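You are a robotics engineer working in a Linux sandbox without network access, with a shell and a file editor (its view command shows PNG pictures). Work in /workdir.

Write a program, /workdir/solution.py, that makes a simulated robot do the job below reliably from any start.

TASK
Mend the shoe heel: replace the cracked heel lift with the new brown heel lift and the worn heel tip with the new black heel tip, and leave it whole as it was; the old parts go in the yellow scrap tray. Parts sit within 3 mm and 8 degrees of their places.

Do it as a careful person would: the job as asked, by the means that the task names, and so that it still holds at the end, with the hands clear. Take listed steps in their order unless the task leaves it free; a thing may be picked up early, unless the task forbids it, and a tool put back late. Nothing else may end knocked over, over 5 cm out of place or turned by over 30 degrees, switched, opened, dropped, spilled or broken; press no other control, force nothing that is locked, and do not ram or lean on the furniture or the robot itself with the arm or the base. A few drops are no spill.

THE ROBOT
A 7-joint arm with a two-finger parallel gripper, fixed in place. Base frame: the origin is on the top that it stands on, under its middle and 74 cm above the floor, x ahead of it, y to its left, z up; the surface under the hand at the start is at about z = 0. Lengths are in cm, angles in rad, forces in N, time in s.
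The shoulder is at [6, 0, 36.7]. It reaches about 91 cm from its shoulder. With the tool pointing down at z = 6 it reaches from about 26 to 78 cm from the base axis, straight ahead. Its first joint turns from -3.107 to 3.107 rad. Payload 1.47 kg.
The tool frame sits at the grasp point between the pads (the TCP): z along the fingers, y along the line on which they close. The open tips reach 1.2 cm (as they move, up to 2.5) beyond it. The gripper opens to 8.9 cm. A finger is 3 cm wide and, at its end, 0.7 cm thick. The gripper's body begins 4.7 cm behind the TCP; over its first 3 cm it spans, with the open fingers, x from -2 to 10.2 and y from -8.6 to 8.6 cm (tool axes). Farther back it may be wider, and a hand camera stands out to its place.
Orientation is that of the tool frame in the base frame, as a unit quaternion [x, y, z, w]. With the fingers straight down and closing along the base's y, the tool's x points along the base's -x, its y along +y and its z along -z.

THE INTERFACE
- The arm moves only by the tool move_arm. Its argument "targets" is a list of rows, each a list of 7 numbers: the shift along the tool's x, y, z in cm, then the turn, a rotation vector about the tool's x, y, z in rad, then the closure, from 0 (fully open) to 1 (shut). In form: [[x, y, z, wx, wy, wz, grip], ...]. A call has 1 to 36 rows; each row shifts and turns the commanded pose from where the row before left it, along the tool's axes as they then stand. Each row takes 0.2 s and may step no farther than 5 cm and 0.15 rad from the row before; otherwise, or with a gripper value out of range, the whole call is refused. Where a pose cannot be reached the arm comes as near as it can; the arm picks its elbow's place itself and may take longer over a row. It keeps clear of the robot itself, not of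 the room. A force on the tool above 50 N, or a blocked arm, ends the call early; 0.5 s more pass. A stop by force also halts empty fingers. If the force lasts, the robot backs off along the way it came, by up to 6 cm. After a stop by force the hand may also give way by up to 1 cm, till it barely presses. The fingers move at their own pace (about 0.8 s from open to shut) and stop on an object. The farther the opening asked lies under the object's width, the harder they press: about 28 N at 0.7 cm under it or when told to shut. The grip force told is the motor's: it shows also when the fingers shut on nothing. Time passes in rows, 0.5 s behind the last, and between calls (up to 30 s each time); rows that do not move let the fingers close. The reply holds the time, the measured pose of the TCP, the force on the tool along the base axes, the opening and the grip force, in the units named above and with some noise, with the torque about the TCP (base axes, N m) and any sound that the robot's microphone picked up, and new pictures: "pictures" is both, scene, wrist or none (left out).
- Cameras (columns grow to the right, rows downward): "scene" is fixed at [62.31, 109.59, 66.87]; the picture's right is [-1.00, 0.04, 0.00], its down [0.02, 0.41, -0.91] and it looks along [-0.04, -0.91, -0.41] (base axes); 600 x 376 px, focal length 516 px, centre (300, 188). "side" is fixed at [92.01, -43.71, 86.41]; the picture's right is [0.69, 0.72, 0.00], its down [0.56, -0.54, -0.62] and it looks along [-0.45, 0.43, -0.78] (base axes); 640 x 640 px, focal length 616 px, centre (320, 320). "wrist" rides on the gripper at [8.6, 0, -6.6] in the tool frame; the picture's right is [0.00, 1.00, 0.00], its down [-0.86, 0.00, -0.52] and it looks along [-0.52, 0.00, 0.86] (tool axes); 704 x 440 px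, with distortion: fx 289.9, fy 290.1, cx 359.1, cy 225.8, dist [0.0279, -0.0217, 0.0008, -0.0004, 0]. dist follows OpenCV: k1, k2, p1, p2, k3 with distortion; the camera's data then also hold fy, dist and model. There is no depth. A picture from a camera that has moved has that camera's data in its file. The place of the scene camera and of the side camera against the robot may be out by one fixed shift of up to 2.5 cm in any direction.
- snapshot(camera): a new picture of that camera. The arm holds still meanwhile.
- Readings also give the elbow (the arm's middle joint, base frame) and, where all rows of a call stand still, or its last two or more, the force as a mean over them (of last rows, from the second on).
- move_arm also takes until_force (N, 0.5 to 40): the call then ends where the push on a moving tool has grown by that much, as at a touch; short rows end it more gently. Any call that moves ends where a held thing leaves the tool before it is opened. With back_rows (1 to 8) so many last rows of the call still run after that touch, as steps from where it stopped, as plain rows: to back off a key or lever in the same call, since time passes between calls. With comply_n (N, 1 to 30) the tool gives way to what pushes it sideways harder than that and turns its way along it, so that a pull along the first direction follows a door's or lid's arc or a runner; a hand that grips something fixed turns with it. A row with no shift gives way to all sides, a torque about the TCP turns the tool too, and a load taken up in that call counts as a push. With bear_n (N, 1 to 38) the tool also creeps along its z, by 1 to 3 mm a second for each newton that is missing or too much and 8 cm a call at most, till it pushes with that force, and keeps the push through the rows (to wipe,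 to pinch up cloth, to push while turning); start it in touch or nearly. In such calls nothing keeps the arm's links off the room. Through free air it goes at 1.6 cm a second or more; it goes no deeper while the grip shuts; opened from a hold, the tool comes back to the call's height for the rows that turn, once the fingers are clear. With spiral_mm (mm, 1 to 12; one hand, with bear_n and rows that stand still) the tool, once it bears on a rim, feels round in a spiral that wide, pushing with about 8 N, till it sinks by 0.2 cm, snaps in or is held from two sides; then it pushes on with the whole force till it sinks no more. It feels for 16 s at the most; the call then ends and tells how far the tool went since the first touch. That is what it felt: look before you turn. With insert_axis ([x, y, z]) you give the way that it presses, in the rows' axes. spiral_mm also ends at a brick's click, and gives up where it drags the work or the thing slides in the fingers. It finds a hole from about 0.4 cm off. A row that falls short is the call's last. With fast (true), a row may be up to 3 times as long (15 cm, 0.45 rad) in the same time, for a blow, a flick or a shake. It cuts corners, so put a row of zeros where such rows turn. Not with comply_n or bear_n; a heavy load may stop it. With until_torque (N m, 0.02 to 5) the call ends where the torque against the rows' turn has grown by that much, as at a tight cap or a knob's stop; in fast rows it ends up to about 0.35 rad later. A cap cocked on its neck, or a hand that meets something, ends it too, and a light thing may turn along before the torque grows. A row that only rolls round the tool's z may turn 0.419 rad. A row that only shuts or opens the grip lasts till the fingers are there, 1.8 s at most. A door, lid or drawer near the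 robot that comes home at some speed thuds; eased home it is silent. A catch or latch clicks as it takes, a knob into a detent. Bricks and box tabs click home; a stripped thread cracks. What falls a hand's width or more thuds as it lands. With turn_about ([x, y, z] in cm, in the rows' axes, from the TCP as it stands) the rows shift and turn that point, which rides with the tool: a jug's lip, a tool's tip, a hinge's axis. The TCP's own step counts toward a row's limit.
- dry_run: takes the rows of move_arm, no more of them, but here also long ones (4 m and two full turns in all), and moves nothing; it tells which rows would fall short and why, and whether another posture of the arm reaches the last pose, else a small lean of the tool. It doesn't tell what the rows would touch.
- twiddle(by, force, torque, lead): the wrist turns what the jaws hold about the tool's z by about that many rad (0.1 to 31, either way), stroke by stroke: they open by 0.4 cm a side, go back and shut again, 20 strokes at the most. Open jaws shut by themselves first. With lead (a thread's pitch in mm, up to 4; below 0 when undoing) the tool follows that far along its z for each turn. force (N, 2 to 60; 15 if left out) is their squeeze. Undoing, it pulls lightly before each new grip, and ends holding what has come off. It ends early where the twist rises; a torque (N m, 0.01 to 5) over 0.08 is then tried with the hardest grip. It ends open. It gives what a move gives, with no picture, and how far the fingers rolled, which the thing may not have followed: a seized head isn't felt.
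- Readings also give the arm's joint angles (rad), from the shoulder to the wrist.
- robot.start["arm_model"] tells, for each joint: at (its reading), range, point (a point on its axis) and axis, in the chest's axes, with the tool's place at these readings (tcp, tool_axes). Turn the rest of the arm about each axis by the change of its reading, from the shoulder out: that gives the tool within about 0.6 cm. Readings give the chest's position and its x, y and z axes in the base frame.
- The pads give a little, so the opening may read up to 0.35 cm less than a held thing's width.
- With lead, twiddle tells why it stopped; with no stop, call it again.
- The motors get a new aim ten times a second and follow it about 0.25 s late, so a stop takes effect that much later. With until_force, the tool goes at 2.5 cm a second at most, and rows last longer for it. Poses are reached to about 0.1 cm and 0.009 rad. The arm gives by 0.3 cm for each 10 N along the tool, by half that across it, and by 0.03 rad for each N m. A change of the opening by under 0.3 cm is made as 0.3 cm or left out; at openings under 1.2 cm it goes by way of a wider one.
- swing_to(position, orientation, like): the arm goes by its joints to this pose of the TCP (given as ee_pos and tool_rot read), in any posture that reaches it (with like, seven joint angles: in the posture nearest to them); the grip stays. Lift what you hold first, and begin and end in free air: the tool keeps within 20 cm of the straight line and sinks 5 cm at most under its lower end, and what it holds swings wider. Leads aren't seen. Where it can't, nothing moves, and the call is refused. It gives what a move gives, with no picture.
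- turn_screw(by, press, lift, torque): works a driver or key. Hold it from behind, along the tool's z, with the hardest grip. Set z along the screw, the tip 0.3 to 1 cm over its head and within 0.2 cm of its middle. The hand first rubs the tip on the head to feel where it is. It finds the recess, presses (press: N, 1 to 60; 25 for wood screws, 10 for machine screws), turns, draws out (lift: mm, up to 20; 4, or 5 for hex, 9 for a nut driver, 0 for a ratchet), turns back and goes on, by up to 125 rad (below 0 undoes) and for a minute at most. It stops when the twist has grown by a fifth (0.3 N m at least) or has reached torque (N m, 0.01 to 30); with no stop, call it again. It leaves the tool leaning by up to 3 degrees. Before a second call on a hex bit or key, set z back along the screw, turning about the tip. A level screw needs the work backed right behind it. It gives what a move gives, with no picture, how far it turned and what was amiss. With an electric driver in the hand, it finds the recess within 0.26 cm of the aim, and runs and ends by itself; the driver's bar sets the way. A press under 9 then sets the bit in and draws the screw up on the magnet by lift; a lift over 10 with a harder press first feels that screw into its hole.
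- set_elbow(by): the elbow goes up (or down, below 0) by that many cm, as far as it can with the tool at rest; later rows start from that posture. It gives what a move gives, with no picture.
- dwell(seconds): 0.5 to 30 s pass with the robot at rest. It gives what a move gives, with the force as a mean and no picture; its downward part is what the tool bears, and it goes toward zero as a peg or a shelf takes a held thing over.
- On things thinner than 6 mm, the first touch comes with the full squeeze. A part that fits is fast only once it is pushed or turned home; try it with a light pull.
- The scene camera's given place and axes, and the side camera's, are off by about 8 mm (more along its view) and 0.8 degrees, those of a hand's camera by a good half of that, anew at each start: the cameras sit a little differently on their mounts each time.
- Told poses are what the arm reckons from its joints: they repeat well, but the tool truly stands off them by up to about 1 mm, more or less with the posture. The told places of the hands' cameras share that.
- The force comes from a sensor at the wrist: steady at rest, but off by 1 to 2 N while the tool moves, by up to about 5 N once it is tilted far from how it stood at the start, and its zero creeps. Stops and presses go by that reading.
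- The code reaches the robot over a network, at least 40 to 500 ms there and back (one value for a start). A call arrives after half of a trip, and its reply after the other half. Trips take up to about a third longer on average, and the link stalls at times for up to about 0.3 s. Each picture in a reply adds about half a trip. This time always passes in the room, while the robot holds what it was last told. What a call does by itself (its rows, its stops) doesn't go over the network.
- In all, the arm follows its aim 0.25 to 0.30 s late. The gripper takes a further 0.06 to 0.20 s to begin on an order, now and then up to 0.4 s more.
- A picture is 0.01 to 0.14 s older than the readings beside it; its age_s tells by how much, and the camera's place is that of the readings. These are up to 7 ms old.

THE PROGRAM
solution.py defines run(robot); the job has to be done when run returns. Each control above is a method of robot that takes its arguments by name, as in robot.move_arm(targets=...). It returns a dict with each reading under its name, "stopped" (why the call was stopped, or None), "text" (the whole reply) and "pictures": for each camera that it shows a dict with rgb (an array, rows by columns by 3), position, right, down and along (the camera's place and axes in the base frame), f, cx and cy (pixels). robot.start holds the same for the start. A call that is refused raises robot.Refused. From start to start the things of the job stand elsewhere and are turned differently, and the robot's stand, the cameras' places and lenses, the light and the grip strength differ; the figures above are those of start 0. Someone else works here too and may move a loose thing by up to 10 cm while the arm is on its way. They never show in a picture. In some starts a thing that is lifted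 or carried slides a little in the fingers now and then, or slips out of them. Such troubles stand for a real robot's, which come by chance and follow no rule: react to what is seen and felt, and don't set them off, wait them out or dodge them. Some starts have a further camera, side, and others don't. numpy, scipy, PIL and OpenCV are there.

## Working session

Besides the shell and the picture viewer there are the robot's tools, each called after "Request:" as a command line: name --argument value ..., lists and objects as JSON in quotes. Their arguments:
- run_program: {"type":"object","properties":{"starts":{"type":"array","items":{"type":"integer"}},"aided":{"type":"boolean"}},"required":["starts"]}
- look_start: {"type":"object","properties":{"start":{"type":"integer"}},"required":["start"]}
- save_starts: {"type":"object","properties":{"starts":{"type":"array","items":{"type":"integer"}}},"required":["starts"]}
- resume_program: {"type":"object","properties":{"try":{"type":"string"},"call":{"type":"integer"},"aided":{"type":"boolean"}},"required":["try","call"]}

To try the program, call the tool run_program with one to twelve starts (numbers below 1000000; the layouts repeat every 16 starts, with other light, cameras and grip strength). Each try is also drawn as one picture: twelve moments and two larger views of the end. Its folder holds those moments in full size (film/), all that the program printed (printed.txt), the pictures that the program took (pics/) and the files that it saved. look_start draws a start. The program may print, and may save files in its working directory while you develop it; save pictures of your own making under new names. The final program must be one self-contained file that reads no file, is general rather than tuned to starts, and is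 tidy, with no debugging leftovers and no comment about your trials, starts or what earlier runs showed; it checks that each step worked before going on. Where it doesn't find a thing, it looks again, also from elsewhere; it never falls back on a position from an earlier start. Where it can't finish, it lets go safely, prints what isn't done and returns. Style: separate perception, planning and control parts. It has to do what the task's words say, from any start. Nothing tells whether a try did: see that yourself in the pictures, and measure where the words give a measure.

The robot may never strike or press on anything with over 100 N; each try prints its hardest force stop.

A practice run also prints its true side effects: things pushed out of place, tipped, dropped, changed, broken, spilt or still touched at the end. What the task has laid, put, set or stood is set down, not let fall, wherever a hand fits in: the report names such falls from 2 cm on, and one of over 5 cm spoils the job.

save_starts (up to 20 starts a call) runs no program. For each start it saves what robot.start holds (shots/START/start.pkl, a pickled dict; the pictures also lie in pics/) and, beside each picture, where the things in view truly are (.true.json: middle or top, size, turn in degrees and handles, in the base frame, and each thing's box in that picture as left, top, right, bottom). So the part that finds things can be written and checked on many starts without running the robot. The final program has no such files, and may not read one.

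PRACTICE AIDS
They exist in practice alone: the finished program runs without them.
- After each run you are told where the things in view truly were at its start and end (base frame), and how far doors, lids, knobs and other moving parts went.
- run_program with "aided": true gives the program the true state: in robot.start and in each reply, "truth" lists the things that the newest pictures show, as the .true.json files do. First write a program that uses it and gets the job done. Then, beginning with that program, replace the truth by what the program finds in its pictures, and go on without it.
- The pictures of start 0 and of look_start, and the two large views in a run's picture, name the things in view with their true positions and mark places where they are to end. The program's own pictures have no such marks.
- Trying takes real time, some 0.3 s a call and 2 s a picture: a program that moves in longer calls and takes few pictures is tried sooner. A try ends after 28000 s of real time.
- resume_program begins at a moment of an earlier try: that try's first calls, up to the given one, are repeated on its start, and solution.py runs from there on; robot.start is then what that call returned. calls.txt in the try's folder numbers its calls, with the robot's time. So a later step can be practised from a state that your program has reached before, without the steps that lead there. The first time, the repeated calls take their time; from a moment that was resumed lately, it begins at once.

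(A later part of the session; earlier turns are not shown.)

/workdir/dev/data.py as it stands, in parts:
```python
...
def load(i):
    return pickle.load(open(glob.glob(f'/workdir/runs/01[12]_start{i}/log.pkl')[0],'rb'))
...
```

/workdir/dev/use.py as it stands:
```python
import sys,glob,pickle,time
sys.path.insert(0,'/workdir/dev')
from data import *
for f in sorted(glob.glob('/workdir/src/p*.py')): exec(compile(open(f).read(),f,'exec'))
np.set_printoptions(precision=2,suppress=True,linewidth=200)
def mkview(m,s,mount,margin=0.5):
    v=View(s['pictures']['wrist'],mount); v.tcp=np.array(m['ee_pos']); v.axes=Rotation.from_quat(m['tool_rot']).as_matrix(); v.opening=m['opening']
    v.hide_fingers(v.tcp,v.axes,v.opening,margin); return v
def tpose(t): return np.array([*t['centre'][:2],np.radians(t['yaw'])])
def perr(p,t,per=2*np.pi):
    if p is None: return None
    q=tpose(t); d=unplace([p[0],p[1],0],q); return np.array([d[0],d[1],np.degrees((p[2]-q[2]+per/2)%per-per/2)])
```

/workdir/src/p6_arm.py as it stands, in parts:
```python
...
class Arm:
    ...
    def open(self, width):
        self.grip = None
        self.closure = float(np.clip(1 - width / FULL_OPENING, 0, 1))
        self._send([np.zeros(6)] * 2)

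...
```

```bash
cd /workdir && cat src/p7*.py
```

```text
# ==================================================================================================
# The job
# ==================================================================================================

# Where to try for the pins, along the heel.
PIN_SEARCH = (0.0, 0.15, -0.15, 0.6, -0.6)
# Where to look for a lost part, in the heel's axes.
TABLE_SEARCH = ((-8, -8), (8, -4), (24, -4), (24, 14), (8, 12), (-8, 10), (-24, 8), (-24, -6), (4, -22), (4, 28))


class Repair:
    """What is known of the table, and the steps of the repair."""

    def __init__(self, robot):
        self.robot = robot
        self.arm = Arm(robot)
        self.table = None               # colour of the table top
        self.table_top = None
        self.tray = self.heel = None    # level poses
        self.top = HEEL_TOP
        self.on_heel = {CRACKED, CREAM, WORN}
        self.loose = {}                 # part: where it was last seen

    def steps(self):
        return [("find the shoe and the tray", self.get_bearings),
                ("put the worn heel tip in the tray", lambda: self.discard(WORN)),
                ("lay the cream heel lift aside", lambda: self.transfer(CREAM, self.park)),
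                ("put the cracked heel lift in the tray", lambda: self.discard(CRACKED)),
                ("fit the brown heel lift", lambda: self.transfer(BROWN, self.seat)),
                ("put the cream heel lift back", lambda: self.transfer(CREAM, self.seat)),
                ("fit the black heel tip and press it home", self.fit_tip),
                ("check the heel and the tray", self.inspect)]

    # ---- Getting to know the table ---------------------------------------------------------------

    def get_bearings(self):
        views = next((views for views in self.surveys() if self.measure_heel(views)), None)
        if views is None:
            raise Stuck("the shoe and the tray are not to be seen")
        self.arm.board = find_board(views, self.heel)
        views = [self.mask(view) for view in views]
        self.table_top = TableTop(views, self.table, self.tray)
        self.loose = find_parts(views, self.table, self.heel, self.tray, (self.tray + self.heel)[:2] / 2, 32.0)

    def views_of(self, centre):
        views = []
        self.arm.rise(SURVEY_HEIGHT)
        for hand in survey_poses(centre):
            self.arm.travel(hand)
            views.append(self.arm.look())
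        return views

    def surveys(self):
        """Looks wherever the first pictures point and then all round. Yields the views each time
        that they show the tray and the shoe."""
        pictures = self.robot.start["pictures"]
        hints = [tray_hints(View(pictures[name])) for name in ("side", "wrist", "scene") if name in pictures]
        self.arm.open(FULL_OPENING)
        for centre in [hint[0] for hint in hints if hint] + [50 * heading(a) for a in (0.0, -0.7, -1.4, 0.7, 1.4)]:
            views = self.views_of(centre)
            self.table = table_colour(views, centre)
            self.tray = find_tray(views, self.table, centre, 25.0)
            if self.tray is None:
                continue
            if apart(self.tray, centre) > 10:
                views += self.views_of(self.tray)
            self.heel = find_shoe(views, self.table, self.tray, 30.0)
            if self.heel is not None:
                yield views

    def measure_heel(self, survey):
        """Fixes the heel's pose, and the hand camera's true place with it, from views all round and
        a touch. False if these do not agree."""
        arm, views, sightings = self.arm, [], []
        arm.board = find_board(survey, self.heel)
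        arm.travel(within_reach(Hand(at_height(self.heel, SURVEY_HEIGHT - 5), self.heel[2] + np.pi)))
        for turn, back, height in ((0.0, 0.0, 23.0), (1.3, 1.0, 18.5), (-1.3, 1.0, 18.5), (0.0, -3.0, 20.0),
                                   (0.0, 0.7, 18.0), (0.7, 0.0, 21.0), (-0.7, 0.0, 21.0), (0.0, -1.0, 26.0)):
            yaw = self.heel[2] + np.pi + turn
            arm.move(within_reach(Hand(at_height(self.heel, height) + back * heading(yaw), yaw)))
            view = arm.look()
            sighting = find_heel_tip(view, self.heel)
            if sighting is not None:
                views.append(view)
                sightings.append(sighting)
                self.heel = self.heel + wrap(sighting.pose - self.heel) / 2
            if len(views) == 5:
                break
        if len(views) < 3:
            return False
        self.heel = calibrate(views, sightings, self.top).pose
        felt = self.feel_heel()
        if felt is None:
            return False
        fit = calibrate(views, sightings, felt)
        self.heel, self.top = fit.pose, felt
        return fit.support > 0.6

    def feel_heel(self):
        return self.arm.touch(at_height(self.heel, self.top), self.heel[2] + np.pi)

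    def seat_of(self, part):
        return level_fit(self.heel, self.top - THICKNESS * (part.level + 1))

    def mask(self, view):
        """Marks what the shoe, the leaflet and a held part hide in a view."""
        arm = self.arm
        hide_shoe(view, self.heel)
        ahead = arm.board[(arm.board - view.origin) @ view.camera()[1][:, 2] > 3.0]
        if len(ahead):
            view.hide(ahead)
        if arm.grip:
            outline = 1.1 * arm.grip.part.outline
            view.hide(arm.held.carry(np.r_[outline, outline + THICKNESS * UP]))
        return view

    def obstacles(self, besides):
        return np.concatenate([with_margin(shoe_points(self.heel), 0.2), with_margin(tray_points(self.tray), 0.4),
                               with_margin(self.arm.board, 1.5)]
                              + [with_margin(part_points(part, fit), 0.2)
                                 for part, fit in self.loose.items() if part is not besides])

    def tray_contents(self):
        return {part: fit for part, fit in self.loose.items() if in_tray(fit.foot, self.tray)}

    # ---- Looking again ---------------------------------------------------------------------------

    def look_at(self, point, height, turn=0.0):
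        hand = viewing_pose(point, height, turn, self.heel, self.arm.board)
        hand.lean = self.arm.hand.lean if self.arm.grip else 0.0
        self.arm.travel(within_reach(hand))
        return self.mask(self.arm.look())

    def note_parts(self, view, point, half):
        """Notes the loose parts that a view shows near a point, and tells which they are. What was
        laid in the tray is not taken for another part."""
        held = self.arm.grip.part if self.arm.grip else None
        scrap = self.tray_contents()
        seen = {part: fit for part, fit in find_parts([view], self.table, self.heel, self.tray, point, half).items()
                if part not in self.on_heel and part is not held
                and all(other is part and not lying.propped or apart(fit.foot, lying.foot) > 2.0
                        for other, lying in scrap.items())}
        self.loose = {part: fit for part, fit in self.loose.items()
                      if part in scrap or all(apart(fit.foot, new.foot) > 2.0 for new in seen.values())} | seen
        return set(seen)

    def sees(self, part, point, height, turn=0.0):
        return part in self.note_parts(self.look_at(point, height, turn), point, 0.6 * height)

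    def spots(self, part, point, height, turn):
        """Looks for a part from high up, and if it shows, once more from near by."""
        if not self.sees(part, point, height, turn):
            return False
        self.sees(part, self.loose[part].foot, TRAVEL_HEIGHT)
        return part in self.loose

    def sees_propped(self, part, point, half):
        views = [self.look_at(point, TRAVEL_HEIGHT + half / 3, turn) for turn in (-1.4, 0.0, 1.4)]
        fit = find_propped(views, part, self.table, point, half)
        if fit is not None:
            self.loose[part] = fit
        return fit is not None

    def locate(self, part):
        """Finds a loose part: where it was last seen, in the tray, then all over the table. One that
        lies close to something else may rest on it, and is looked at from several sides."""
        self.arm.rise()
        self.arm.open(FULL_OPENING)
        last = [self.loose.pop(part).foot] if part in self.loose else []
        if not (any(self.sees(part, point, TRAVEL_HEIGHT) for point in last)
                or any(self.spots(part, point, 28.0, turn) for point in last for turn in (1.5, -1.5))
                or any(self.sees_propped(part, point, 9.0) for point in last + [self.tray])
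                or any(self.spots(part, place([x, y, 0.0], self.heel), 30.0, turn)
                       for turn in (0.0, 1.5) for x, y in TABLE_SEARCH)):
            raise Stuck(f"the {part.name} is not to be found")
        foot = self.loose[part].foot
        if np.linalg.norm(self.obstacles(part)[:, :3] - foot - THICKNESS * UP, axis=1).min() < 3.0:
            self.sees_propped(part, foot, 1.5)
        return self.loose[part]

    def look_in_tray(self):
        """Finds the tray anew, from other sides too if need be, and tells which parts it shows."""
        for height, turn in ((TRAVEL_HEIGHT + 3, 0.0), (30.0, 1.2), (SURVEY_HEIGHT, -1.2), (SURVEY_HEIGHT, 2.4)):
            view = self.look_at(self.tray, height, turn)
            pose = find_tray([view], self.table, self.tray, 14.0)
            if pose is not None:
                pose[2] = self.tray[2] + wrap(2 * (pose[2] - self.tray[2])) / 2
                if apart(pose, self.tray) > 1.5:
                    for part, fit in self.tray_contents().items():
                        self.loose[part] = Fit(place(unplace(fit.foot, self.tray), pose),
                                               about_z(pose[2] - self.tray[2]) @ fit.axes)
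                self.tray = pose
                return self.note_parts(view, pose, 10.0) & set(self.tray_contents())
        raise Stuck("the tray is not to be found")

    def shows_on_heel(self, part):
        """Whether the top of the heel is the part, lying in its place."""
        for turn in (0.0, 1.0, -1.0):
            self.arm.travel(Hand(at_height(self.heel, TRAVEL_HEIGHT), self.heel[2] + np.pi + turn))
            fit = find_near(self.arm.look(), part, self.seat_of(part), False)
            if fit.support > 0.62 and apart(fit.foot, self.heel) < 0.3 and abs(wrap(fit.pose[2] - self.heel[2])) < 0.12:
                return True
        return False

    # ---- Taking hold -----------------------------------------------------------------------------

    def transfer(self, part, deliver):
        """Takes a part from wherever it is and delivers it; starts over if that does not work out.
        A part that sits badly on the heel is laid on the table, to be gripped true again."""
        to_heel = deliver == self.seat
        for _ in range(8):
            try:
                if to_heel and part in self.on_heel:
                    if self.take_off(part):
                        self.park(part)
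                elif (self.take_off(part) if part in self.on_heel else self.pick_up(part, to_heel)) and deliver(part):
                    return
            except Dropped:
                print(f"The {part.name} slipped out of the fingers.")
                last = self.arm.held
                self.arm.open(part.width + 1.4)
                self.loose[part] = level_fit(last.pose, 0.0)
                if apart(last.foot, self.heel) < 2.5:
                    self.on_heel.add(part)
        raise Stuck(f"the {part.name} could not be brought to its place")

    def discard(self, part):
        """Puts an old part in the tray. If it has fallen in where it cannot be gripped, it stays so."""
        try:
            self.transfer(part, self.scrap)
        except Stuck:
            if part not in self.tray_contents():
                raise

    def take_off(self, part):
        """Draws the top part of the heel off its pins. False if it is not there or does not come."""
        arm, seat = self.arm, self.seat_of(part)
        hand = square_grasp(part, seat)
        arm.rise()
        arm.open(part.width + 2.2)
        if not arm.travel(hand):
            return False
        arm.shut()
        if arm.opening < part.width - 0.8:
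            self.on_heel.remove(part)
        else:
            arm.hold(Grip.of(part, seat, arm.tcp, arm.axes))
            if arm.strain(1, 44.0, "pop"):
                self.on_heel.remove(part)
                arm.move(hand.raised_to(self.top + 3.2), step=0.4)
                arm.rise()
                return True
            arm.move(hand, step=0.3)
        arm.open(part.width + 2.2)
        return False

    def pick_up(self, part, for_heel):
        """Picks up a loose part. One that cannot be gripped as needed is first slid or lifted to
        where it can, and an upturned tip is turned over."""
        failures = 0
        for _ in range(12):
            fit, obstacles = self.locate(part), self.obstacles(part)
            upturned = part is BLACK and shows_holes(self.arm.look(), fit, self.table)
            grasp = turning_grasp if upturned else square_grasp
            has_room = not fit.propped and fits_in(grasp(part, fit), obstacles, 0.25 if for_heel else 0.8)
            hand = grasp(part, fit) if has_room else plan_pinch(part, fit, obstacles, may_lean=failures < 2)
            if hand is None or failures == 3:
                self.make_room(part, fit)
                failures = min(failures, 2)
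            elif not self.pinch(part, fit, hand):
                failures += 1
            elif has_room and not upturned or not for_heel:
                return True
            else:
                if not (has_room and self.turn_over(part)):
                    self.park(part, grasp)
                failures = 0
        raise Stuck(f"the {part.name} could not be gripped")

    def make_room(self, part, fit):
        """Frees a part that cannot be gripped as it lies. Scrap that hems it in is laid on the table
        for a while; otherwise the part itself is slid."""
        if in_tray(fit.foot, self.tray):
            if part in OLD_PARTS:
                raise Stuck(f"the {part.name} is hemmed in")
            for other, lying in sorted(self.tray_contents().items(), key=lambda item: apart(item[1].foot, fit.foot)):
                if other in OLD_PARTS and plan_pinch(other, lying, self.obstacles(other), may_lean=True):
                    self.transfer(other, self.park)
                    return
        self.drag(part, fit)

    def drag(self, part, fit):
        """Slides a part a little way under the shut fingertips."""
        arm = self.arm
        hand, stroke = plan_drag(part, fit, self.obstacles(part), self.table_top)
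        if hand is None:
            raise Stuck(f"the hand does not fit in where the {part.name} lies")
        arm.shut()
        if arm.travel(hand.backed(1.0)) and arm.lower(1.4, guard=3.0):
            arm.shift(-0.2 * UP)
            arm.shift(stroke, step=0.4, guard=12.0)
            self.loose[part] = Fit(fit.foot + 0.7 * stroke, fit.axes)
        arm.rise()

    def pinch(self, part, fit, hand):
        """Closes the fingers on a loose part and lifts it. False if it is not there as planned."""
        arm = self.arm
        arm.open(hand.opening)
        if not arm.travel(hand.backed(3.0)):
            return False
        again = find_near(arm.look(), part, fit, part.has_holes)
        turned = wrap(again.pose[2] - fit.pose[2])
        if not convincing(part, again) or apart(again.foot, fit.foot) > 0.8 or abs(turned) > 0.2:
            return False
        hand = replace(hand, tcp=hand.tcp + again.foot - fit.foot, yaw=hand.yaw + turned)
        if not arm.move(hand.backed(0.3), step=0.4, guard=5.0):
            return False
        touched = arm.lower(0.3 if fit.propped else 1.2, guard=3.0)
        if not fit.propped:
            floor = arm.hand.tip_height(arm.opening)
            if not touched or abs(floor - fit.foot[2]) > 0.4:
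                return False
            arm.shift((floor + TIP_GAP - arm.hand.tip_height(hand.opening - 1.1)) * UP)
            again = level_fit(again.pose, floor)
        arm.shut()
        if not part.width - 0.8 < arm.opening < hand.opening - 0.3:
            arm.open(hand.opening)
            return False
        arm.hold(Grip.of(part, again, arm.tcp, arm.axes))
        del self.loose[part]
        arm.move(arm.hand.backed(2.0), step=0.5)
        arm.rise()
        return True

    # ---- Putting down ----------------------------------------------------------------------------

    def let_go(self):
        """Opens the fingers round a part that rests on something, and draws them away."""
        self.arm.open(self.arm.opening + 1.2)
        self.arm.move(self.arm.hand.backed(2.0), step=0.5)
        self.arm.rise()

    def set_down(self, hand, floor):
        """Lowers the held part until it rests, and lets go. False if something is in the way."""
        arm = self.arm
        if not (arm.travel(hand.backed(1.5)) and arm.lower(2.3, guard=3.0)
                and arm.held.carry(arm.grip.part.outline)[:, 2].min() < floor + 0.75):
            arm.rise()
            return False
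        self.loose[arm.grip.part] = level_fit(arm.held.pose, floor)
        self.let_go()
        return True

    def park(self, part, next_grasp=square_grasp):
        """Lays the held part on bare table."""
        arm, tried = self.arm, []
        for _ in range(4):
            obstacles = np.concatenate([self.obstacles(part)] + tried)
            hand = plan_parking(arm.grip, arm.hand, self.table_top, obstacles, self.heel, next_grasp)
            if hand is None:
                break
            if self.set_down(hand, 0.0):
                return True
            tried.append(with_margin(part_points(part, arm.grip.fit(hand.tcp, hand.axes)), 0.2))
        raise Stuck(f"there is no free place for the {part.name}")

    def turn_over(self, part):
        """Swings the held part past upright and lets go just over the table, so that it tips onto its
        other face. False if there is no room for that."""
        arm = self.arm
        hand = plan_parking(arm.grip, replace(arm.hand, lean=TURNING_LEANS[1]), self.table_top,
                            self.obstacles(part), self.heel, foot=TURNED_HEIGHT)
        if hand is None or not arm.travel(hand):
            return False
        self.loose[part] = level_fit(arm.held.pose, 0.0)
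        self.let_go()
        return True

    def scrap(self, part):
        """Lays the held part in the tray. False if it is not there afterwards."""
        arm = self.arm
        for _ in range(3):
            self.look_in_tray()
            hand = plan_scrapping(arm.grip, arm.hand, self.tray, self.obstacles(part), self.tray_contents().values())
            if hand is not None and self.set_down(hand, TRAY_FLOOR):
                before = self.tray
                return part in self.look_in_tray() or apart(before, self.tray) < 1.5
        self.park(part)
        return False

    def touch_down(self, along, across):
        """Lowers the held part over a point of the heel until it touches, and tells the tool's height."""
        arm = self.arm
        hand = arm.grip.hand_for([*place([along, across, 0.0], self.heel)[:2], self.heel[2]], self.top + 0.3)
        arm.rise(hand.tcp[2])
        if arm.move(hand, step=0.5, guard=8.0):
            arm.lower(self.top - self.seat_of(arm.grip.part).foot[2] + 0.8, guard=8.0)
        return arm.tcp[2]

    def seat(self, part):
        """Lowers the held part over the pins and lets go. It is on them once it sinks well below where
        it rests on their ends. False if it does not lie in its place then."""
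        arm = self.arm
        depth = max(self.top - PIN_COVER - self.seat_of(part).foot[2] - 0.6, 0.25)
        for along in PIN_SEARCH:
            if not arm.travel(arm.grip.hand_for(self.heel, self.top + 3.4)):
                break
            arm.hold(Grip.of(part, find_held(arm.look(), part, arm.held), arm.tcp, arm.axes))
            sunk = self.touch_down(0.0, 0.8) - depth
            if self.touch_down(along, 0.0) < sunk or arm.feel_round() and arm.tcp[2] < sunk:
                self.on_heel.add(part)
                self.let_go()
                return self.shows_on_heel(part)
        self.park(part)
        return False

    def fit_tip(self):
        for _ in range(3):
            self.transfer(BLACK, self.seat)
            if self.press_home():
                return
        raise Stuck("the new tip does not snap home")

    def press_home(self):
        """Presses on the tip with the shut fingers. True if it snaps in or is as low as the old one."""
        arm = self.arm
        snapped = self.feel_heel() is not None and arm.strain(-1, 43.0, "snap")
        arm.rise(self.top + 4.0)
        height = self.feel_heel()
        arm.rise()
        return height is not None and height < self.top + (0.15 if snapped else 0.07)

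    def inspect(self):
        self.arm.open(FULL_OPENING)
        if not self.shows_on_heel(BLACK):
            raise Stuck("the new tip does not sit square on the heel")
        for part in set(OLD_PARTS) - self.look_in_tray():
            if not in_tray(self.locate(part).foot, self.tray):
                self.discard(part)

    def withdraw(self):
        """Lays down whatever is still held, and takes the hand clear."""
        arm = self.arm
        with suppress(Stuck, Dropped, self.robot.Refused):
            if arm.grip:
                self.park(arm.grip.part)
        with suppress(Dropped, self.robot.Refused):
            if arm.grip and self.table_top.inside(arm.tcp) > 3.0 and arm.lower(arm.tcp[2], guard=3.0):
                self.let_go()
        with suppress(Dropped, self.robot.Refused):
            arm.rise(SURVEY_HEIGHT - 6)


def run(robot):
    repair = Repair(robot)
    steps = repair.steps()
    try:
        while steps:
            steps[0][1]()
            steps.pop(0)
        print("The heel is mended.")
    except (Stuck, robot.Refused) as trouble:
        print(f"Stopped: {trouble}. Not done: {'; '.join(name for name, _ in steps)}.")
    repair.withdraw()
```

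```bash
cd /workdir && cat dev/t24.py && cat dev/rep.py && cat dev/dbg.py && cat dev/inject.py && ls runs | tail -30
```

```text
from rep import *
from multiprocessing import Pool
def work(path):
    try: c=context(path)
    except Exception as e: return []
    out=[]
    for k,m,s in snaps(path)[9:]:
        v=None
        for t in s.get('truth',[]):
            p=PARTS.get(t['name'])
            if not p or t['centre'][2]>1.0 or t['tilt'] not in (0,180): continue
            if v is None: v=masked(m,s,c)
            d=np.linalg.norm(np.array(t['centre'])-v.origin)
            if d>42 or (m['gripper_force']>5 and apart(m['ee_pos'],t['centre'])<9): continue
            f=level_fit(tpose(t),round(t['centre'][2]-0.5,1))
            try: f=fit_part([v],p,f,play(),False)
            except Exception: continue
            a=appearance(v,f,c['table'])
            if a is None or f.support<0.5: continue
            out.append((t['name'].split()[0],t['tilt'],t['centre'][2]>0.7,m['ee_pos'][2]<12,a))
    return out
if __name__=='__main__':
    R=sum(Pool(8).map(work,sorted(glob.glob('/workdir/runs/02[026]_start*'))),[])
    pickle.dump(R,open('looks.pkl','wb'))
    for key in sorted({r[:4] for r in R}):
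        A=np.array([r[4] for r in R if r[:4]==key]); P=np.percentile(A,[0,5,50,95,100],axis=0)
        print(key[0],'tilt',key[1],'tray' if key[2] else 'table','close' if key[3] else 'high',len(A),'light',P[:,0],'yel',P[[0,4],2],'wear',P[[0,4],3],'holes',P[:,4])
from use import *
import os
class Refused(Exception): pass
class End(Exception): pass
class Replay:
    Refused=Refused
    def __init__(s,path): s.start,s.calls=pickle.load(open(path+'/calls.pkl','rb')); s.k=0
    def __getattr__(s,n):
        def g(**k):
            if s.k>=len(s.calls) or s.calls[s.k][0]!=n: raise End(f'diverged at {s.k}')
            s.k+=1; return s.calls[s.k-1][2]
        return g
def snaps(path):
    """(call index, last move reply, snapshot reply)"""
    st,calls=pickle.load(open(path+'/calls.pkl','rb')); last=st; out=[]
    for k,(n,kw,r) in enumerate(calls):
        if n=='snapshot': out.append((k+1,last,r))
        else: last=r
    return out
def context(path):
    """mount, table, heel, board, tray from the first pictures of a log"""
    f=path+'/ctx.pkl'
    if os.path.exists(f): return pickle.load(open(f,'rb'))
    S=snaps(path); mount=np.zeros(6); V=[mkview(m,s,mount) for k,m,s in S[:4]]
    c=np.mean([v.tcp for v in V],0); tab=table_colour(V,c); tray=find_tray(V,tab,c,25); heel=find_shoe(V,tab,tray,30)
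    H=[(v,find_heel_tip(v,heel)) for v in (mkview(m,s,mount) for k,m,s in S[4:9])]; H=[h for h in H if h[1]]
    heel=calibrate([h[0] for h in H],[h[1] for h in H],13.2).pose
    ctx=dict(mount=mount,table=tab,heel=heel,board=find_board(V,heel),tray=tray); pickle.dump(ctx,open(f,'wb')); return ctx
def masked(m,s,c):
    v=mkview(m,s,c['mount'],0.15); hide_shoe(v,c['heel']); a=c['board'][(c['board']-v.origin)@v.camera()[1][:,2]>3]
    if len(a): v.hide(a)
    return v
PARTS={p.name:p for p in (WORN,BLACK,CREAM,CRACKED,BROWN)}

# ---- development wrapper ----
import pickle as _pk, traceback as _tb, time as _tm
_run=run; np.set_printoptions(suppress=True,linewidth=200)
class _Rec:
    def __init__(s,robot):
        s._r=robot; s.start=robot.start; s.Refused=robot.Refused; s.calls=[]; s.T={}; s.notes=[]; s.last=robot.start
    def __getattr__(s,n):
        f=getattr(s._r,n)
        def g(**k):
            r=f(**k); s.calls.append((n,k,r))
            if 'ee_pos' in r: s.last=r
            for t in r.get('truth',[]) if n=='snapshot' else []: s.T[t['name']]=t
            return r
        return g
def _f(x):
    if isinstance(x,Part): return x.name.split()[0]
    if isinstance(x,Fit): return f"Fit({np.round(x.foot,2)} {np.degrees(x.pose[2]):.1f} s{x.support:.2f} v{x.in_sight:.2f})"
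    if isinstance(x,Hand): return f"Hand({np.round(x.tcp,2)} {np.degrees(x.yaw):.0f} {np.degrees(x.lean):.0f})"
    if isinstance(x,View): return 'view'
    if isinstance(x,dict): return '{'+', '.join(_f(k)+':'+_f(v) for k,v in x.items())+'}'
    if isinstance(x,(tuple,list,set)): return '('+', '.join(map(_f,x))+')' if len(x)<5 else '[..]'
    if isinstance(x,np.ndarray): return str(np.round(x,2)) if x.size<8 else 'arr'
    if isinstance(x,(float,np.floating)): return f'{x:.2f}'
    if callable(x): return x.__name__
    return str(x) if isinstance(x,(str,int,bool,np.bool_,type(None))) else ''
def run(robot):
    rec=_Rec(robot); depth=[0]; undo=[]
    def note(t): rec.notes.append(f"[{len(rec.calls)} t{rec.last['time']:.0f}] "+' '*depth[0]+t)
    def trace(owner,name,show=True):
        f=owner[name] if isinstance(owner,dict) else getattr(owner,name)
        def g(*a,**k):
            if show: note(name+' '+' '.join(map(_f,a))[:150])
            depth[0]+=1
            try: r=f(*a,**k)
            except Exception as e: depth[0]-=1; note(f'{name} raised {e!r}'); raise
            depth[0]-=1
            if r is not None or not show:
                t=''
                if name in('find_near','find_held'):
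                    T=rec.T.get(a[1].name); t=f" {_f(a[1])} exp {_f(a[2])}"+(f" truth {T['centre']} {T['yaw']} {T['tilt']}" if T else '')
                if name in('lower','strain','feel_round'): t=f" tcp {rec.last['ee_pos']} F {rec.last['wrist_force']}"
                note(f'{name} -> {_f(r)}{t}')
            return r
        g.__name__=name; undo.append((owner,name,f))
        if isinstance(owner,dict): owner[name]=g
        else: setattr(owner,name,g)
    for n,f in list(vars(Repair).items()):
        if callable(f) and n not in('__init__','steps','mask','obstacles','tray_contents','seat_of','views_of','look_at','note_parts','sees','spots','surveys','let_go'): trace(Repair,n)
    for n in ('lower','strain','touch','unwind','feel_round'): trace(Arm,n,False)
    for n in ('find_near','find_held','plan_drag','find_parts','find_tray','find_shoe','calibrate','plan_pinch','find_propped','shows_holes','plan_parking'): trace(globals(),n,False)
    try: _run(rec)
    except Exception: note(_tb.format_exc()); print(_tb.format_exc()[-600:])
    for o,n,f in undo:
        if isinstance(o,dict): o[n]=f
        else: setattr(o,n,f)
    if not globals().get('REPLAY'):
        _pk.dump((robot.start,rec.calls),open('calls.pkl','wb')); open('notes.txt','w').write('\n'.join(rec.notes)+'\n')
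    else: robot.notes=rec.notes
    print('calls',len(rec.calls),'time',rec.last['time'])

# ---- development: forced drops ----
_run_logged=run
_jobs=[]
_old_init=Repair.__init__
def _new_init(self,robot): _old_init(self,robot); _jobs.append(self)
Repair.__init__=_new_init
class _Inject:
    def __init__(s,robot):
        s._r=robot; s.start=robot.start; s.Refused=robot.Refused; s.busy=False
        s.rng=np.random.default_rng(int(np.asarray(robot.start['pictures']['wrist']['rgb']).sum()))
        s.plan={WORN:'table' if s.rng.random()<0.4 else None, BLACK:'table' if s.rng.random()<0.7 else 'tray',
                (BROWN,CREAM)[s.rng.integers(2)]:'tray'}
    def __getattr__(s,n): return getattr(s._r,n)
    def move_arm(s,targets,**k):
        job=_jobs[-1]; arm=job.arm
        if s.busy or arm.grip is None or arm.aim[2]<18.5 or not s.plan.get(arm.grip.part): return s._r.move_arm(targets=targets,**k)
        part=arm.grip.part; where=s.plan[part]
        if where=='tray' and len(job.tray_contents())<2: return s._r.move_arm(targets=targets,**k)
        s.plan[part]=None; s.busy=True
        if where=='tray': p=place([s.rng.uniform(-3,3),s.rng.uniform(-5,5),s.rng.uniform(10,19)],job.tray)
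        else:
            tt=job.table_top; r=np.hypot(*tt.spots[:,:2].T); b=tt.bare_radius*(r>38)*(r<68); ok=np.flatnonzero(b>min(9,b.max()-1))
            p=tt.spots[s.rng.choice(ok)]+s.rng.uniform(13,19)*UP
        arm.travel(Hand(p,arm.hand.yaw)); c=1-(arm.opening+1.0)/8.9
        s._r.move_arm(targets=[[0,0,-1.5*(where=='table'),0,0,0,arm.closure]]*2+[[0,0,-1.0*(where=='table'),0,0,0,c]]*3)
        r=s._r.move_arm(targets=[[0]*6+[1.0]]*2); r['stopped']='stopped in row 1: the held thing left the tool'
        s._r.dwell(seconds=1.0); T=None; s.busy=False
        for cam in ('scene','wrist'):
            T=T or next((t for t in s._r.snapshot(camera=cam).get('truth',[]) if t['name']==part.name),None)
        print(f"DROP t{r['time']:.0f} {where} ->",T and (T['centre'],T['tilt']))
        return r
def run(robot): _run_logged(_Inject(robot))
025_start8260
025_start9301
026_start400
026_start401
026_start402
026_start403
026_start404
026_start405
026_start406
026_start407
026_start408
026_start409
026_start410
026_start411
027_start416
027_start417
027_start418
027_start419
027_start420
027_start421
027_start422
027_start423
028_start417
028_start418
028_start419
028_start423
028_start424
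028_start425
028_start426
028_start427
```

```bash
cd /workdir && ls runs/028_start424 && wc -l runs/028_start424/notes.txt && tail -n 120 runs/028_start424/notes.txt | cut -c1-220
```

```text
calls.pkl
calls.txt
film
film.png
notes.txt
pics
printed.txt
solution.py
543 runs/028_start424/notes.txt
[474 t1327]     look_in_tray 
[476 t1334]      find_tray -> [ 29.52 -29.85   1.62]
[476 t1334]      find_parts -> {cracked:Fit([ 29.18 -32.05   0.4 ] -7.4 s1.00 v1.00)}
[476 t1334]     look_in_tray -> (cracked)
[476 t1334]     set_down  Hand([ 33.82 -29.44   3.  ] 18 -0) 0.40
[479 t1351]      lower -> True tcp [33.85, -29.41, 3.96] F [-0.2, 0.4, 0.3]
[480 t1354]     set_down -> False
[480 t1354]     look_in_tray 
[482 t1361]      find_tray -> [ 29.52 -29.85   1.62]
[482 t1361]      find_parts -> {cracked:Fit([ 29.2  -32.04   0.4 ] -7.5 s1.00 v1.00)}
[482 t1361]     look_in_tray -> (cracked)
[482 t1361]     set_down  Hand([ 33.82 -29.44   3.  ] 18 -0) 0.40
[485 t1378]      lower -> True tcp [33.87, -29.45, 3.97] F [0.1, 0.1, 0.4]
[486 t1380]     set_down -> False
[486 t1380]     park  worn
[486 t1380]      plan_parking -> Hand([ 27.54 -46.91   2.6 ] 69 -0)
[486 t1380]      set_down  Hand([ 27.54 -46.91   2.6 ] 69 -0) 0.00
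[489 t1393]       lower -> True tcp [27.54, -46.87, 2.84] F [-0.3, 0.3, 0.0]
[492 t1399]      set_down -> True
[492 t1399]     park -> True
[492 t1399]    scrap -> False
[492 t1399]    pick_up  worn False
[492 t1399]     locate  worn
[495 t1408]      find_parts -> {worn:Fit([ 26.82 -48.87   0.  ] -110.9 s1.00 v1.00)}
[495 t1408]     locate -> Fit([ 26.82 -48.87   0.  ] -110.9 s1.00 v1.00)
[495 t1408]     pinch  worn Fit([ 26.82 -48.87   0.  ] -110.9 s1.00 v1.00) Hand([ 27.07 -48.21   2.52] 69 0)
[499 t1425]      find_near -> Fit([ 26.77 -48.88   0.  ] -111.4 s1.00 v1.00) worn exp Fit([ 26.82 -48.87   0.  ] -110.9 s1.00 v1.00) truth [26.7, -48.8, 0.5] -111.0 0
[501 t1430]      lower -> True tcp [26.98, -48.18, 2.2] F [-0.1, 0.7, 0.3]
[505 t1437]     pinch -> True
[505 t1437]    pick_up -> True
[505 t1437]    scrap  worn
[505 t1437]     look_in_tray 
[508 t1446]      find_tray -> [ 29.52 -29.85   1.62]
[508 t1446]      find_parts -> {cracked:Fit([ 29.2  -32.04   0.4 ] -7.5 s1.00 v1.00)}
[508 t1446]     look_in_tray -> (cracked)
[508 t1446]     set_down  Hand([ 33.78 -29.38   2.89] 378 -0) 0.40
[511 t1464]      lower -> True tcp [33.88, -29.39, 3.8] F [0.1, 0.2, 0.1]
[512 t1466]     set_down -> False
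[512 t1466]     look_in_tray 
[514 t1474]      find_tray -> [ 29.52 -29.85   1.62]
[514 t1474]      find_parts -> {cracked:Fit([ 29.19 -32.06   0.4 ] -7.5 s1.00 v1.00)}
[514 t1474]     look_in_tray -> (cracked)
[514 t1474]     set_down  Hand([ 33.78 -29.38   2.89] 378 -0) 0.40
[517 t1490]      lower -> True tcp [33.87, -29.39, 3.91] F [0.2, 0.3, -0.1]
[518 t1493]     set_down -> False
[518 t1493]     look_in_tray 
[520 t1500]      find_tray -> [ 29.52 -29.85   1.62]
[520 t1500]      find_parts -> {cracked:Fit([ 29.19 -32.05   0.4 ] -7.3 s1.00 v1.00)}
[520 t1500]     look_in_tray -> (cracked)
[520 t1500]     set_down  Hand([ 33.78 -29.38   2.89] 378 -0) 0.40
[523 t1517]      lower -> True tcp [33.85, -29.36, 3.91] F [-0.1, 0.1, 0.0]
[524 t1520]     set_down -> False
[524 t1520]     park  worn
[524 t1520]      plan_parking -> Hand([ 27.47 -46.91   2.49] 429 -0)
[524 t1520]      set_down  Hand([ 27.47 -46.91   2.49] 429 -0) 0.00
[526 t1525]      set_down raised Dropped()
[526 t1525]     park raised Dropped()
[526 t1525]    scrap raised Dropped()
[527 t1527]    pick_up  worn False
[527 t1527]     locate  worn
[531 t1538]      find_parts -> {}
[533 t1542]      find_parts -> {cracked:Fit([ 29.19 -32.01   0.4 ] -7.0 s0.97 v1.00)}
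[535 t1549]      find_parts -> {}
[535 t1549]      sees_propped  worn [ 27.27 -47.61   0.  ] 9.00
[542 t1564]        find_near -> Fit([ 24.03 -38.62   0.9 ] -86.7 s0.29 v1.00) worn exp Fit([ 23.67 -38.61   0.9 ] -82.5 s0.00 v0.00) truth [-165.1, 24.6, -73.5] -70.0 0
[542 t1564]        find_near -> Fit([ 23.47 -38.42   0.9 ] -87.0 s0.29 v1.00) worn exp Fit([ 23.67 -38.61   0.9 ] -82.5 s0.00 v0.00) truth [-165.1, 24.6, -73.5] -70.0 0
[542 t1564]        find_near -> Fit([ 23.81 -38.16   0.9 ] -86.2 s0.36 v1.00) worn exp Fit([ 23.67 -38.61   0.9 ] -82.5 s0.00 v0.00) truth [-165.1, 24.6, -73.5] -70.0 0
[542 t1564]        find_near -> Fit([ 28.16 -38.38   0.9 ] -86.5 s0.27 v1.00) worn exp Fit([ 28.17 -38.61   0.9 ] -90.0 s0.00 v0.00) truth [-165.1, 24.6, -73.5] -70.0 0
[542 t1564]        find_near -> Fit([ 28.15 -38.18   0.9 ] -86.7 s0.27 v1.00) worn exp Fit([ 28.17 -38.61   0.9 ] -90.0 s0.00 v0.00) truth [-165.1, 24.6, -73.5] -70.0 0
[542 t1564]        find_near -> Fit([ 28.16 -37.96   0.9 ] -87.7 s0.27 v1.00) worn exp Fit([ 28.17 -38.61   0.9 ] -90.0 s0.00 v0.00) truth [-165.1, 24.6, -73.5] -70.0 0
[542 t1564]        find_near -> Fit([ 34.9  -38.27   0.9 ] -86.6 s0.19 v0.95) worn exp Fit([ 34.47 -38.61   0.9 ] -97.5 s0.00 v0.00) truth [-165.1, 24.6, -73.5] -70.0 0
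[542 t1564]        find_near -> Fit([ 35.07 -37.75   0.9 ] -86.9 s0.34 v1.00) worn exp Fit([ 34.47 -38.61   0.9 ] -97.5 s0.00 v0.00) truth [-165.1, 24.6, -73.5] -70.0 0
[542 t1564]        find_near -> Fit([ 34.51 -38.46   0.9 ] -88.4 s0.38 v1.00) worn exp Fit([ 34.47 -38.61   0.9 ] -97.5 s0.00 v0.00) truth [-165.1, 24.6, -73.5] -70.0 0
[542 t1564]        find_near -> Fit([ 34.59 -50.54   0.9 ] -91.6 s0.21 v1.00) worn exp Fit([ 34.62 -50.01   0.9 ] -90.0 s0.00 v0.00) truth [-165.1, 24.6, -73.5] -70.0 0
[542 t1564]        find_near -> Fit([ 34.19 -50.54   0.9 ] -91.4 s0.23 v1.00) worn exp Fit([ 34.62 -50.01   0.9 ] -90.0 s0.00 v0.00) truth [-165.1, 24.6, -73.5] -70.0 0
[542 t1564]        find_near -> Fit([ 34.55 -50.54   0.9 ] -91.6 s0.21 v1.00) worn exp Fit([ 34.62 -50.01   0.9 ] -90.0 s0.00 v0.00) truth [-165.1, 24.6, -73.5] -70.0 0
[542 t1564]       find_propped -> None
[542 t1564]      sees_propped -> False
[542 t1564]      sees_propped  worn [ 29.52 -29.85   1.62] 9.00
[546 t1577]       unwind -> None
[550 t1588]        find_near -> Fit([ 34.9  -25.33   0.9 ] -87.7 s0.39 v1.00) worn exp Fit([ 35.52 -25.35   0.9 ] -82.5 s0.00 v0.00) truth [-165.1, 24.6, -73.5] -70.0 0
[550 t1588]        find_near -> Fit([ 35.37 -25.37   0.9 ] -87.0 s0.45 v1.00) worn exp Fit([ 35.52 -25.35   0.9 ] -82.5 s0.00 v0.00) truth [-165.1, 24.6, -73.5] -70.0 0
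[550 t1588]        find_near -> Fit([ 35.38 -25.07   0.9 ] -86.9 s0.43 v1.00) worn exp Fit([ 35.52 -25.35   0.9 ] -82.5 s0.00 v0.00) truth [-165.1, 24.6, -73.5] -70.0 0
[550 t1588]        find_near -> Fit([ 22.62 -26.06   0.9 ] -85.6 s0.45 v1.00) worn exp Fit([ 22.77 -26.1    0.9 ] -90.0 s0.00 v0.00) truth [-165.1, 24.6, -73.5] -70.0 0
[550 t1588]        find_near -> Fit([ 23.05 -26.06   0.9 ] -86.1 s0.39 v1.00) worn exp Fit([ 22.77 -26.1    0.9 ] -90.0 s0.00 v0.00) truth [-165.1, 24.6, -73.5] -70.0 0
[550 t1588]        find_near -> Fit([ 23.03 -25.79   0.9 ] -85.8 s0.39 v1.00) worn exp Fit([ 22.77 -26.1    0.9 ] -90.0 s0.00 v0.00) truth [-165.1, 24.6, -73.5] -70.0 0
[550 t1588]        find_near -> Fit([ 23.03 -33.98   0.9 ] 93.6 s0.48 v1.00) worn exp Fit([ 23.07 -33.9    0.9 ] 97.5 s0.00 v0.00) truth [-165.1, 24.6, -73.5] -70.0 0
[550 t1588]        find_near -> Fit([ 23.47 -34.05   0.9 ] 93.1 s0.41 v1.00) worn exp Fit([ 23.07 -33.9    0.9 ] 97.5 s0.00 v0.00) truth [-165.1, 24.6, -73.5] -70.0 0
[550 t1588]        find_near -> Fit([ 23.47 -33.77   0.9 ] 93.2 s0.41 v1.00) worn exp Fit([ 23.07 -33.9    0.9 ] 97.5 s0.00 v0.00) truth [-165.1, 24.6, -73.5] -70.0 0
[550 t1588]        find_near -> Fit([ 28.89 -34.04   0.9 ] -4.1 s0.41 v1.00) worn exp Fit([ 28.77 -33.75   0.9 ] 0.0 s0.00 v0.00) truth [-165.1, 24.6, -73.5] -70.0 0
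[550 t1588]        find_near -> Fit([ 28.8  -32.73   0.9 ] -6.9 s0.45 v1.00) worn exp Fit([ 28.77 -33.75   0.9 ] 0.0 s0.00 v0.00) truth [-165.1, 24.6, -73.5] -70.0 0
[550 t1588]        find_near -> Fit([ 28.68 -33.86   0.9 ] -5.6 s0.46 v1.00) worn exp Fit([ 28.77 -33.75   0.9 ] 0.0 s0.00 v0.00) truth [-165.1, 24.6, -73.5] -70.0 0
[550 t1588]       find_propped -> None
[550 t1588]      sees_propped -> False
[552 t1594]      find_parts -> {}
[554 t1598]      find_parts -> {cracked:Fit([ 29.09 -32.11   0.4 ] -6.8 s0.90 v1.00)}
[556 t1600]      find_parts -> {cracked:Fit([ 29.11 -32.12   0.4 ] -7.1 s0.97 v1.00)}
[558 t1604]      find_parts -> {cracked:Fit([ 29.22 -32.14   0.4 ] -7.6 s1.00 v1.00)}
[561 t1615]      find_parts -> {cracked:Fit([ 29.13 -32.1    0.4 ] -7.3 s1.00 v1.00)}
[563 t1619]      find_parts -> {}
[565 t1621]      find_parts -> {}
[567 t1626]      find_parts -> {}
[569 t1629]      find_parts -> {}
[573 t1639]      find_parts -> {cracked:Fit([ 29.13 -32.09   0.4 ] -7.0 s1.00 v1.00)}
[578 t1651]      find_parts -> {}
[581 t1661]      find_parts -> {}
[583 t1664]      find_parts -> {}
[585 t1666]      find_parts -> {cracked:Fit([ 29.32 -32.1    0.4 ] -7.2 s1.00 v1.00)}
[587 t1669]      find_parts -> {cracked:Fit([ 29.23 -32.08   0.4 ] -7.2 s1.00 v1.00)}
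[589 t1672]      find_parts -> {}
[591 t1674]      find_parts -> {}
[593 t1679]      find_parts -> {}
[595 t1682]      find_parts -> {}
[599 t1692]      find_parts -> {cracked:Fit([ 29.21 -31.99   0.4 ] -7.3 s1.00 v1.00)}
[599 t1692]     locate raised Stuck('the worn heel tip is not to be found')
[599 t1692]    pick_up raised Stuck('the worn heel tip is not to be found')
[599 t1692]   transfer raised Stuck('the worn heel tip is not to be found')
[599 t1692]  discard raised Stuck('the worn heel tip is not to be found')
[599 t1692] inspect raised Stuck('the worn heel tip is not to be found')
[599 t1692] withdraw 
```

```bash
cd /workdir && python - <<'E'
import pickle,numpy as np
st,calls=pickle.load(open('runs/028_start424/calls.pkl','rb'))
for k in range(519,529):
    n,kw,r=calls[k]
    print(k+1,n,len(kw.get('targets',[])),{a:b for a,b in kw.items() if a!='targets'},r.get('time'),r.get('ee_pos'),r.get('opening'),r.get('stopped'),r.get('joint angles'))
    if n=='move_arm': print('    ',r['text'].replace('\n',' | ')[:400])
E
cat runs/028_start424/printed.txt; grep -n "slipped\|Dropped" runs/028_start424/notes.txt | head -20
```

```text
520 snapshot 0 {'camera': 'wrist'} None None None None None
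521 move_arm 32 {} 1508.0 [33.9, -29.38, 19.03] 4.32 None [0.691, 0.281, -1.494, 2.445, 0.429, 0.723, -1.435]
     time: 1508.0 | ee_pos: [33.9, -29.38, 19.03] | tool_rot: [0.988, 0.152, -0.001, 0.0] | wrist_force: [0.1, 0.3, -0.5] | moment: [-0.07, 0.01, 0.02] | opening: 4.32 | gripper_force: 26.8 | joint angles: [0.691, 0.281, -1.494, 2.445, 0.429, 0.723, -1.435] | elbow: [15.9, 1.38, 64.7] | joints allow a turn about the tool's z of: [5.061, -1.92] | chest position: [0.0, -0.02, 36.72] | chest axes: [[1.0, 
522 move_arm 31 {'until_force': 7.0} 1515.0 [33.83, -29.36, 4.3] 4.32 None [0.005, 0.632, -0.686, 2.374, 1.012, 0.456, -1.847]
     time: 1515.0 | ee_pos: [33.83, -29.36, 4.3] | tool_rot: [0.988, 0.152, -0.001, 0.0] | wrist_force: [0.1, 0.3, -0.7] | moment: [-0.06, 0.03, 0.02] | opening: 4.32 | gripper_force: 26.5 | joint angles: [0.005, 0.632, -0.686, 2.374, 1.012, 0.456, -1.847] | elbow: [26.6, -3.2, 57.9] | joints allow a turn about the tool's z of: [5.061, -2.793] | chest position: [0.0, -0.02, 36.72] | chest axes: [[1.0, 
523 move_arm 24 {'until_force': 3.0} 1517.0 [33.85, -29.36, 3.91] 4.32 stopped in row 6: the force on the tool changed by as much as was asked; the commanded pose now lies on the row's line, as far along as the tool got [-0.005, 0.642, -0.672, 2.367, 1.025, 0.45, -1.855]
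     time: 1517.0 | ee_pos: [33.85, -29.36, 3.91] | tool_rot: [0.988, 0.152, -0.001, 0.0] | wrist_force: [-0.1, 0.1, 0.0] | moment: [-0.02, 0.0, 0.02] | opening: 4.32 | gripper_force: 26.4 | joint angles: [-0.005, 0.642, -0.672, 2.367, 1.025, 0.45, -1.855] | elbow: [26.8, -3.4, 57.69] | joints allow a turn about the tool's z of: [5.061, -2.793] | chest position: [0.0, -0.02, 36.72] | chest axes: [[1.0,
524 move_arm 9 {} 1519.6 [33.8, -29.4, 19.03] 4.32 None [0.689, 0.218, -1.494, 2.454, 0.342, 0.698, -1.379]
     time: 1519.6 | ee_pos: [33.8, -29.4, 19.03] | tool_rot: [0.988, 0.156, 0.0, 0.001] | wrist_force: [0.0, 0.1, -0.6] | moment: [-0.02, 0.0, 0.01] | opening: 4.32 | gripper_force: 27.2 | joint angles: [0.689, 0.218, -1.494, 2.454, 0.342, 0.698, -1.379] | elbow: [14.49, 0.2, 65.21] | joints allow a turn about the tool's z of: [5.061, -1.92] | chest position: [0.0, -0.02, 36.72] | chest axes: [[1.0, 0.
525 move_arm 8 {} 1522.1 [27.51, -46.94, 19.02] 4.32 None [-0.339, 0.489, -0.866, 2.018, 0.494, 0.85, -2.683]
     time: 1522.1 | ee_pos: [27.51, -46.94, 19.02] | tool_rot: [0.826, 0.564, -0.001, 0.002] | wrist_force: [0.0, 0.3, -0.5] | moment: [-0.05, 0.01, 0.02] | opening: 4.32 | gripper_force: 26.8 | joint angles: [-0.339, 0.489, -0.866, 2.018, 0.494, 0.85, -2.683] | elbow: [20.48, -9.3, 61.0] | joints allow a turn about the tool's z of: [6.109, -0.524] | chest position: [0.0, -0.02, 36.72] | chest axes: [[
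526 move_arm 32 {'until_force': 7.0} 1525.2 [27.47, -46.91, 13.19] 0.0 stopped in row 13: the held thing left the tool; the commanded pose is now the measured one [-0.414, 0.609, -0.768, 2.026, 0.621, 0.75, -2.766]
     time: 1525.2 | ee_pos: [27.47, -46.91, 13.19] | tool_rot: [0.825, 0.565, -0.001, 0.001] | wrist_force: [-0.1, 0.3, -0.3] | moment: [-0.05, -0.02, 0.02] | opening: 0.0 | gripper_force: 10.6 | joint angles: [-0.414, 0.609, -0.768, 2.026, 0.621, 0.75, -2.766] | elbow: [22.69, -11.3, 58.6] | joints allow a turn about the tool's z of: [6.109, -1.396] | chest position: [0.0, -0.02, 36.72] | chest axes: 
527 move_arm 2 {} 1527.2 [27.46, -46.89, 13.19] 6.0 None [-0.414, 0.609, -0.768, 2.026, 0.621, 0.749, -2.766]
     time: 1527.2 | ee_pos: [27.46, -46.89, 13.19] | tool_rot: [0.825, 0.565, -0.001, 0.001] | wrist_force: [-0.1, 0.2, -0.3] | mean force: [-0.03, 0.22, -0.19] | moment: [-0.05, -0.02, 0.02] | opening: 6.0 | gripper_force: 0.0 | joint angles: [-0.414, 0.609, -0.768, 2.026, 0.621, 0.749, -2.766] | elbow: [22.69, -11.3, 58.6] | joints allow a turn about the tool's z of: [6.109, -1.396] | chest position:
528 move_arm 4 {} 1528.8 [27.47, -46.96, 19.02] 6.0 None [-0.347, 0.489, -0.859, 2.014, 0.489, 0.853, -2.683]
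     time: 1528.8 | ee_pos: [27.47, -46.96, 19.02] | tool_rot: [0.825, 0.565, 0.0, 0.001] | wrist_force: [0.2, 0.1, -0.5] | moment: [-0.04, 0.02, 0.0] | opening: 6.0 | gripper_force: 0.0 | joint angles: [-0.347, 0.489, -0.859, 2.014, 0.489, 0.853, -2.683] | elbow: [20.38, -9.49, 60.99] | joints allow a turn about the tool's z of: [6.109, -0.524] | chest position: [0.0, -0.02, 36.72] | chest axes: [[1.0
529 move_arm 2 {} 1530.6 [27.47, -46.97, 19.0] 8.87 None [-0.349, 0.489, -0.859, 2.014, 0.49, 0.853, -2.683]
     time: 1530.6 | ee_pos: [27.47, -46.97, 19.0] | tool_rot: [0.825, 0.565, 0.0, 0.001] | wrist_force: [0.2, 0.1, -0.5] | mean force: [0.14, 0.2, -0.49] | moment: [-0.03, 0.04, 0.01] | opening: 8.87 | gripper_force: 0.0 | joint angles: [-0.349, 0.489, -0.859, 2.014, 0.49, 0.853, -2.683] | elbow: [20.38, -9.49, 60.99] | joints allow a turn about the tool's z of: [6.109, -0.524] | chest position: [0.0, 
DROP t304 tray -> ([25.2, -25.3, 2.5], 166)
The cream heel lift slipped out of the fingers.
The cream heel lift slipped out of the fingers.
The worn heel tip slipped out of the fingers.
The worn heel tip slipped out of the fingers.
Stopped: the worn heel tip is not to be found. Not done: check the heel and the tray.
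calls 599 time 1691.6
105:[137 t304]  seat raised Dropped()
120:[155 t352]   pinch raised Dropped()
121:[155 t352]  pick_up raised Dropped()
366:[414 t1115]      set_down raised Dropped()
367:[414 t1115]     park raised Dropped()
368:[414 t1115]    scrap raised Dropped()
479:[526 t1525]      set_down raised Dropped()
480:[526 t1525]     park raised Dropped()
481:[526 t1525]    scrap raised Dropped()
```

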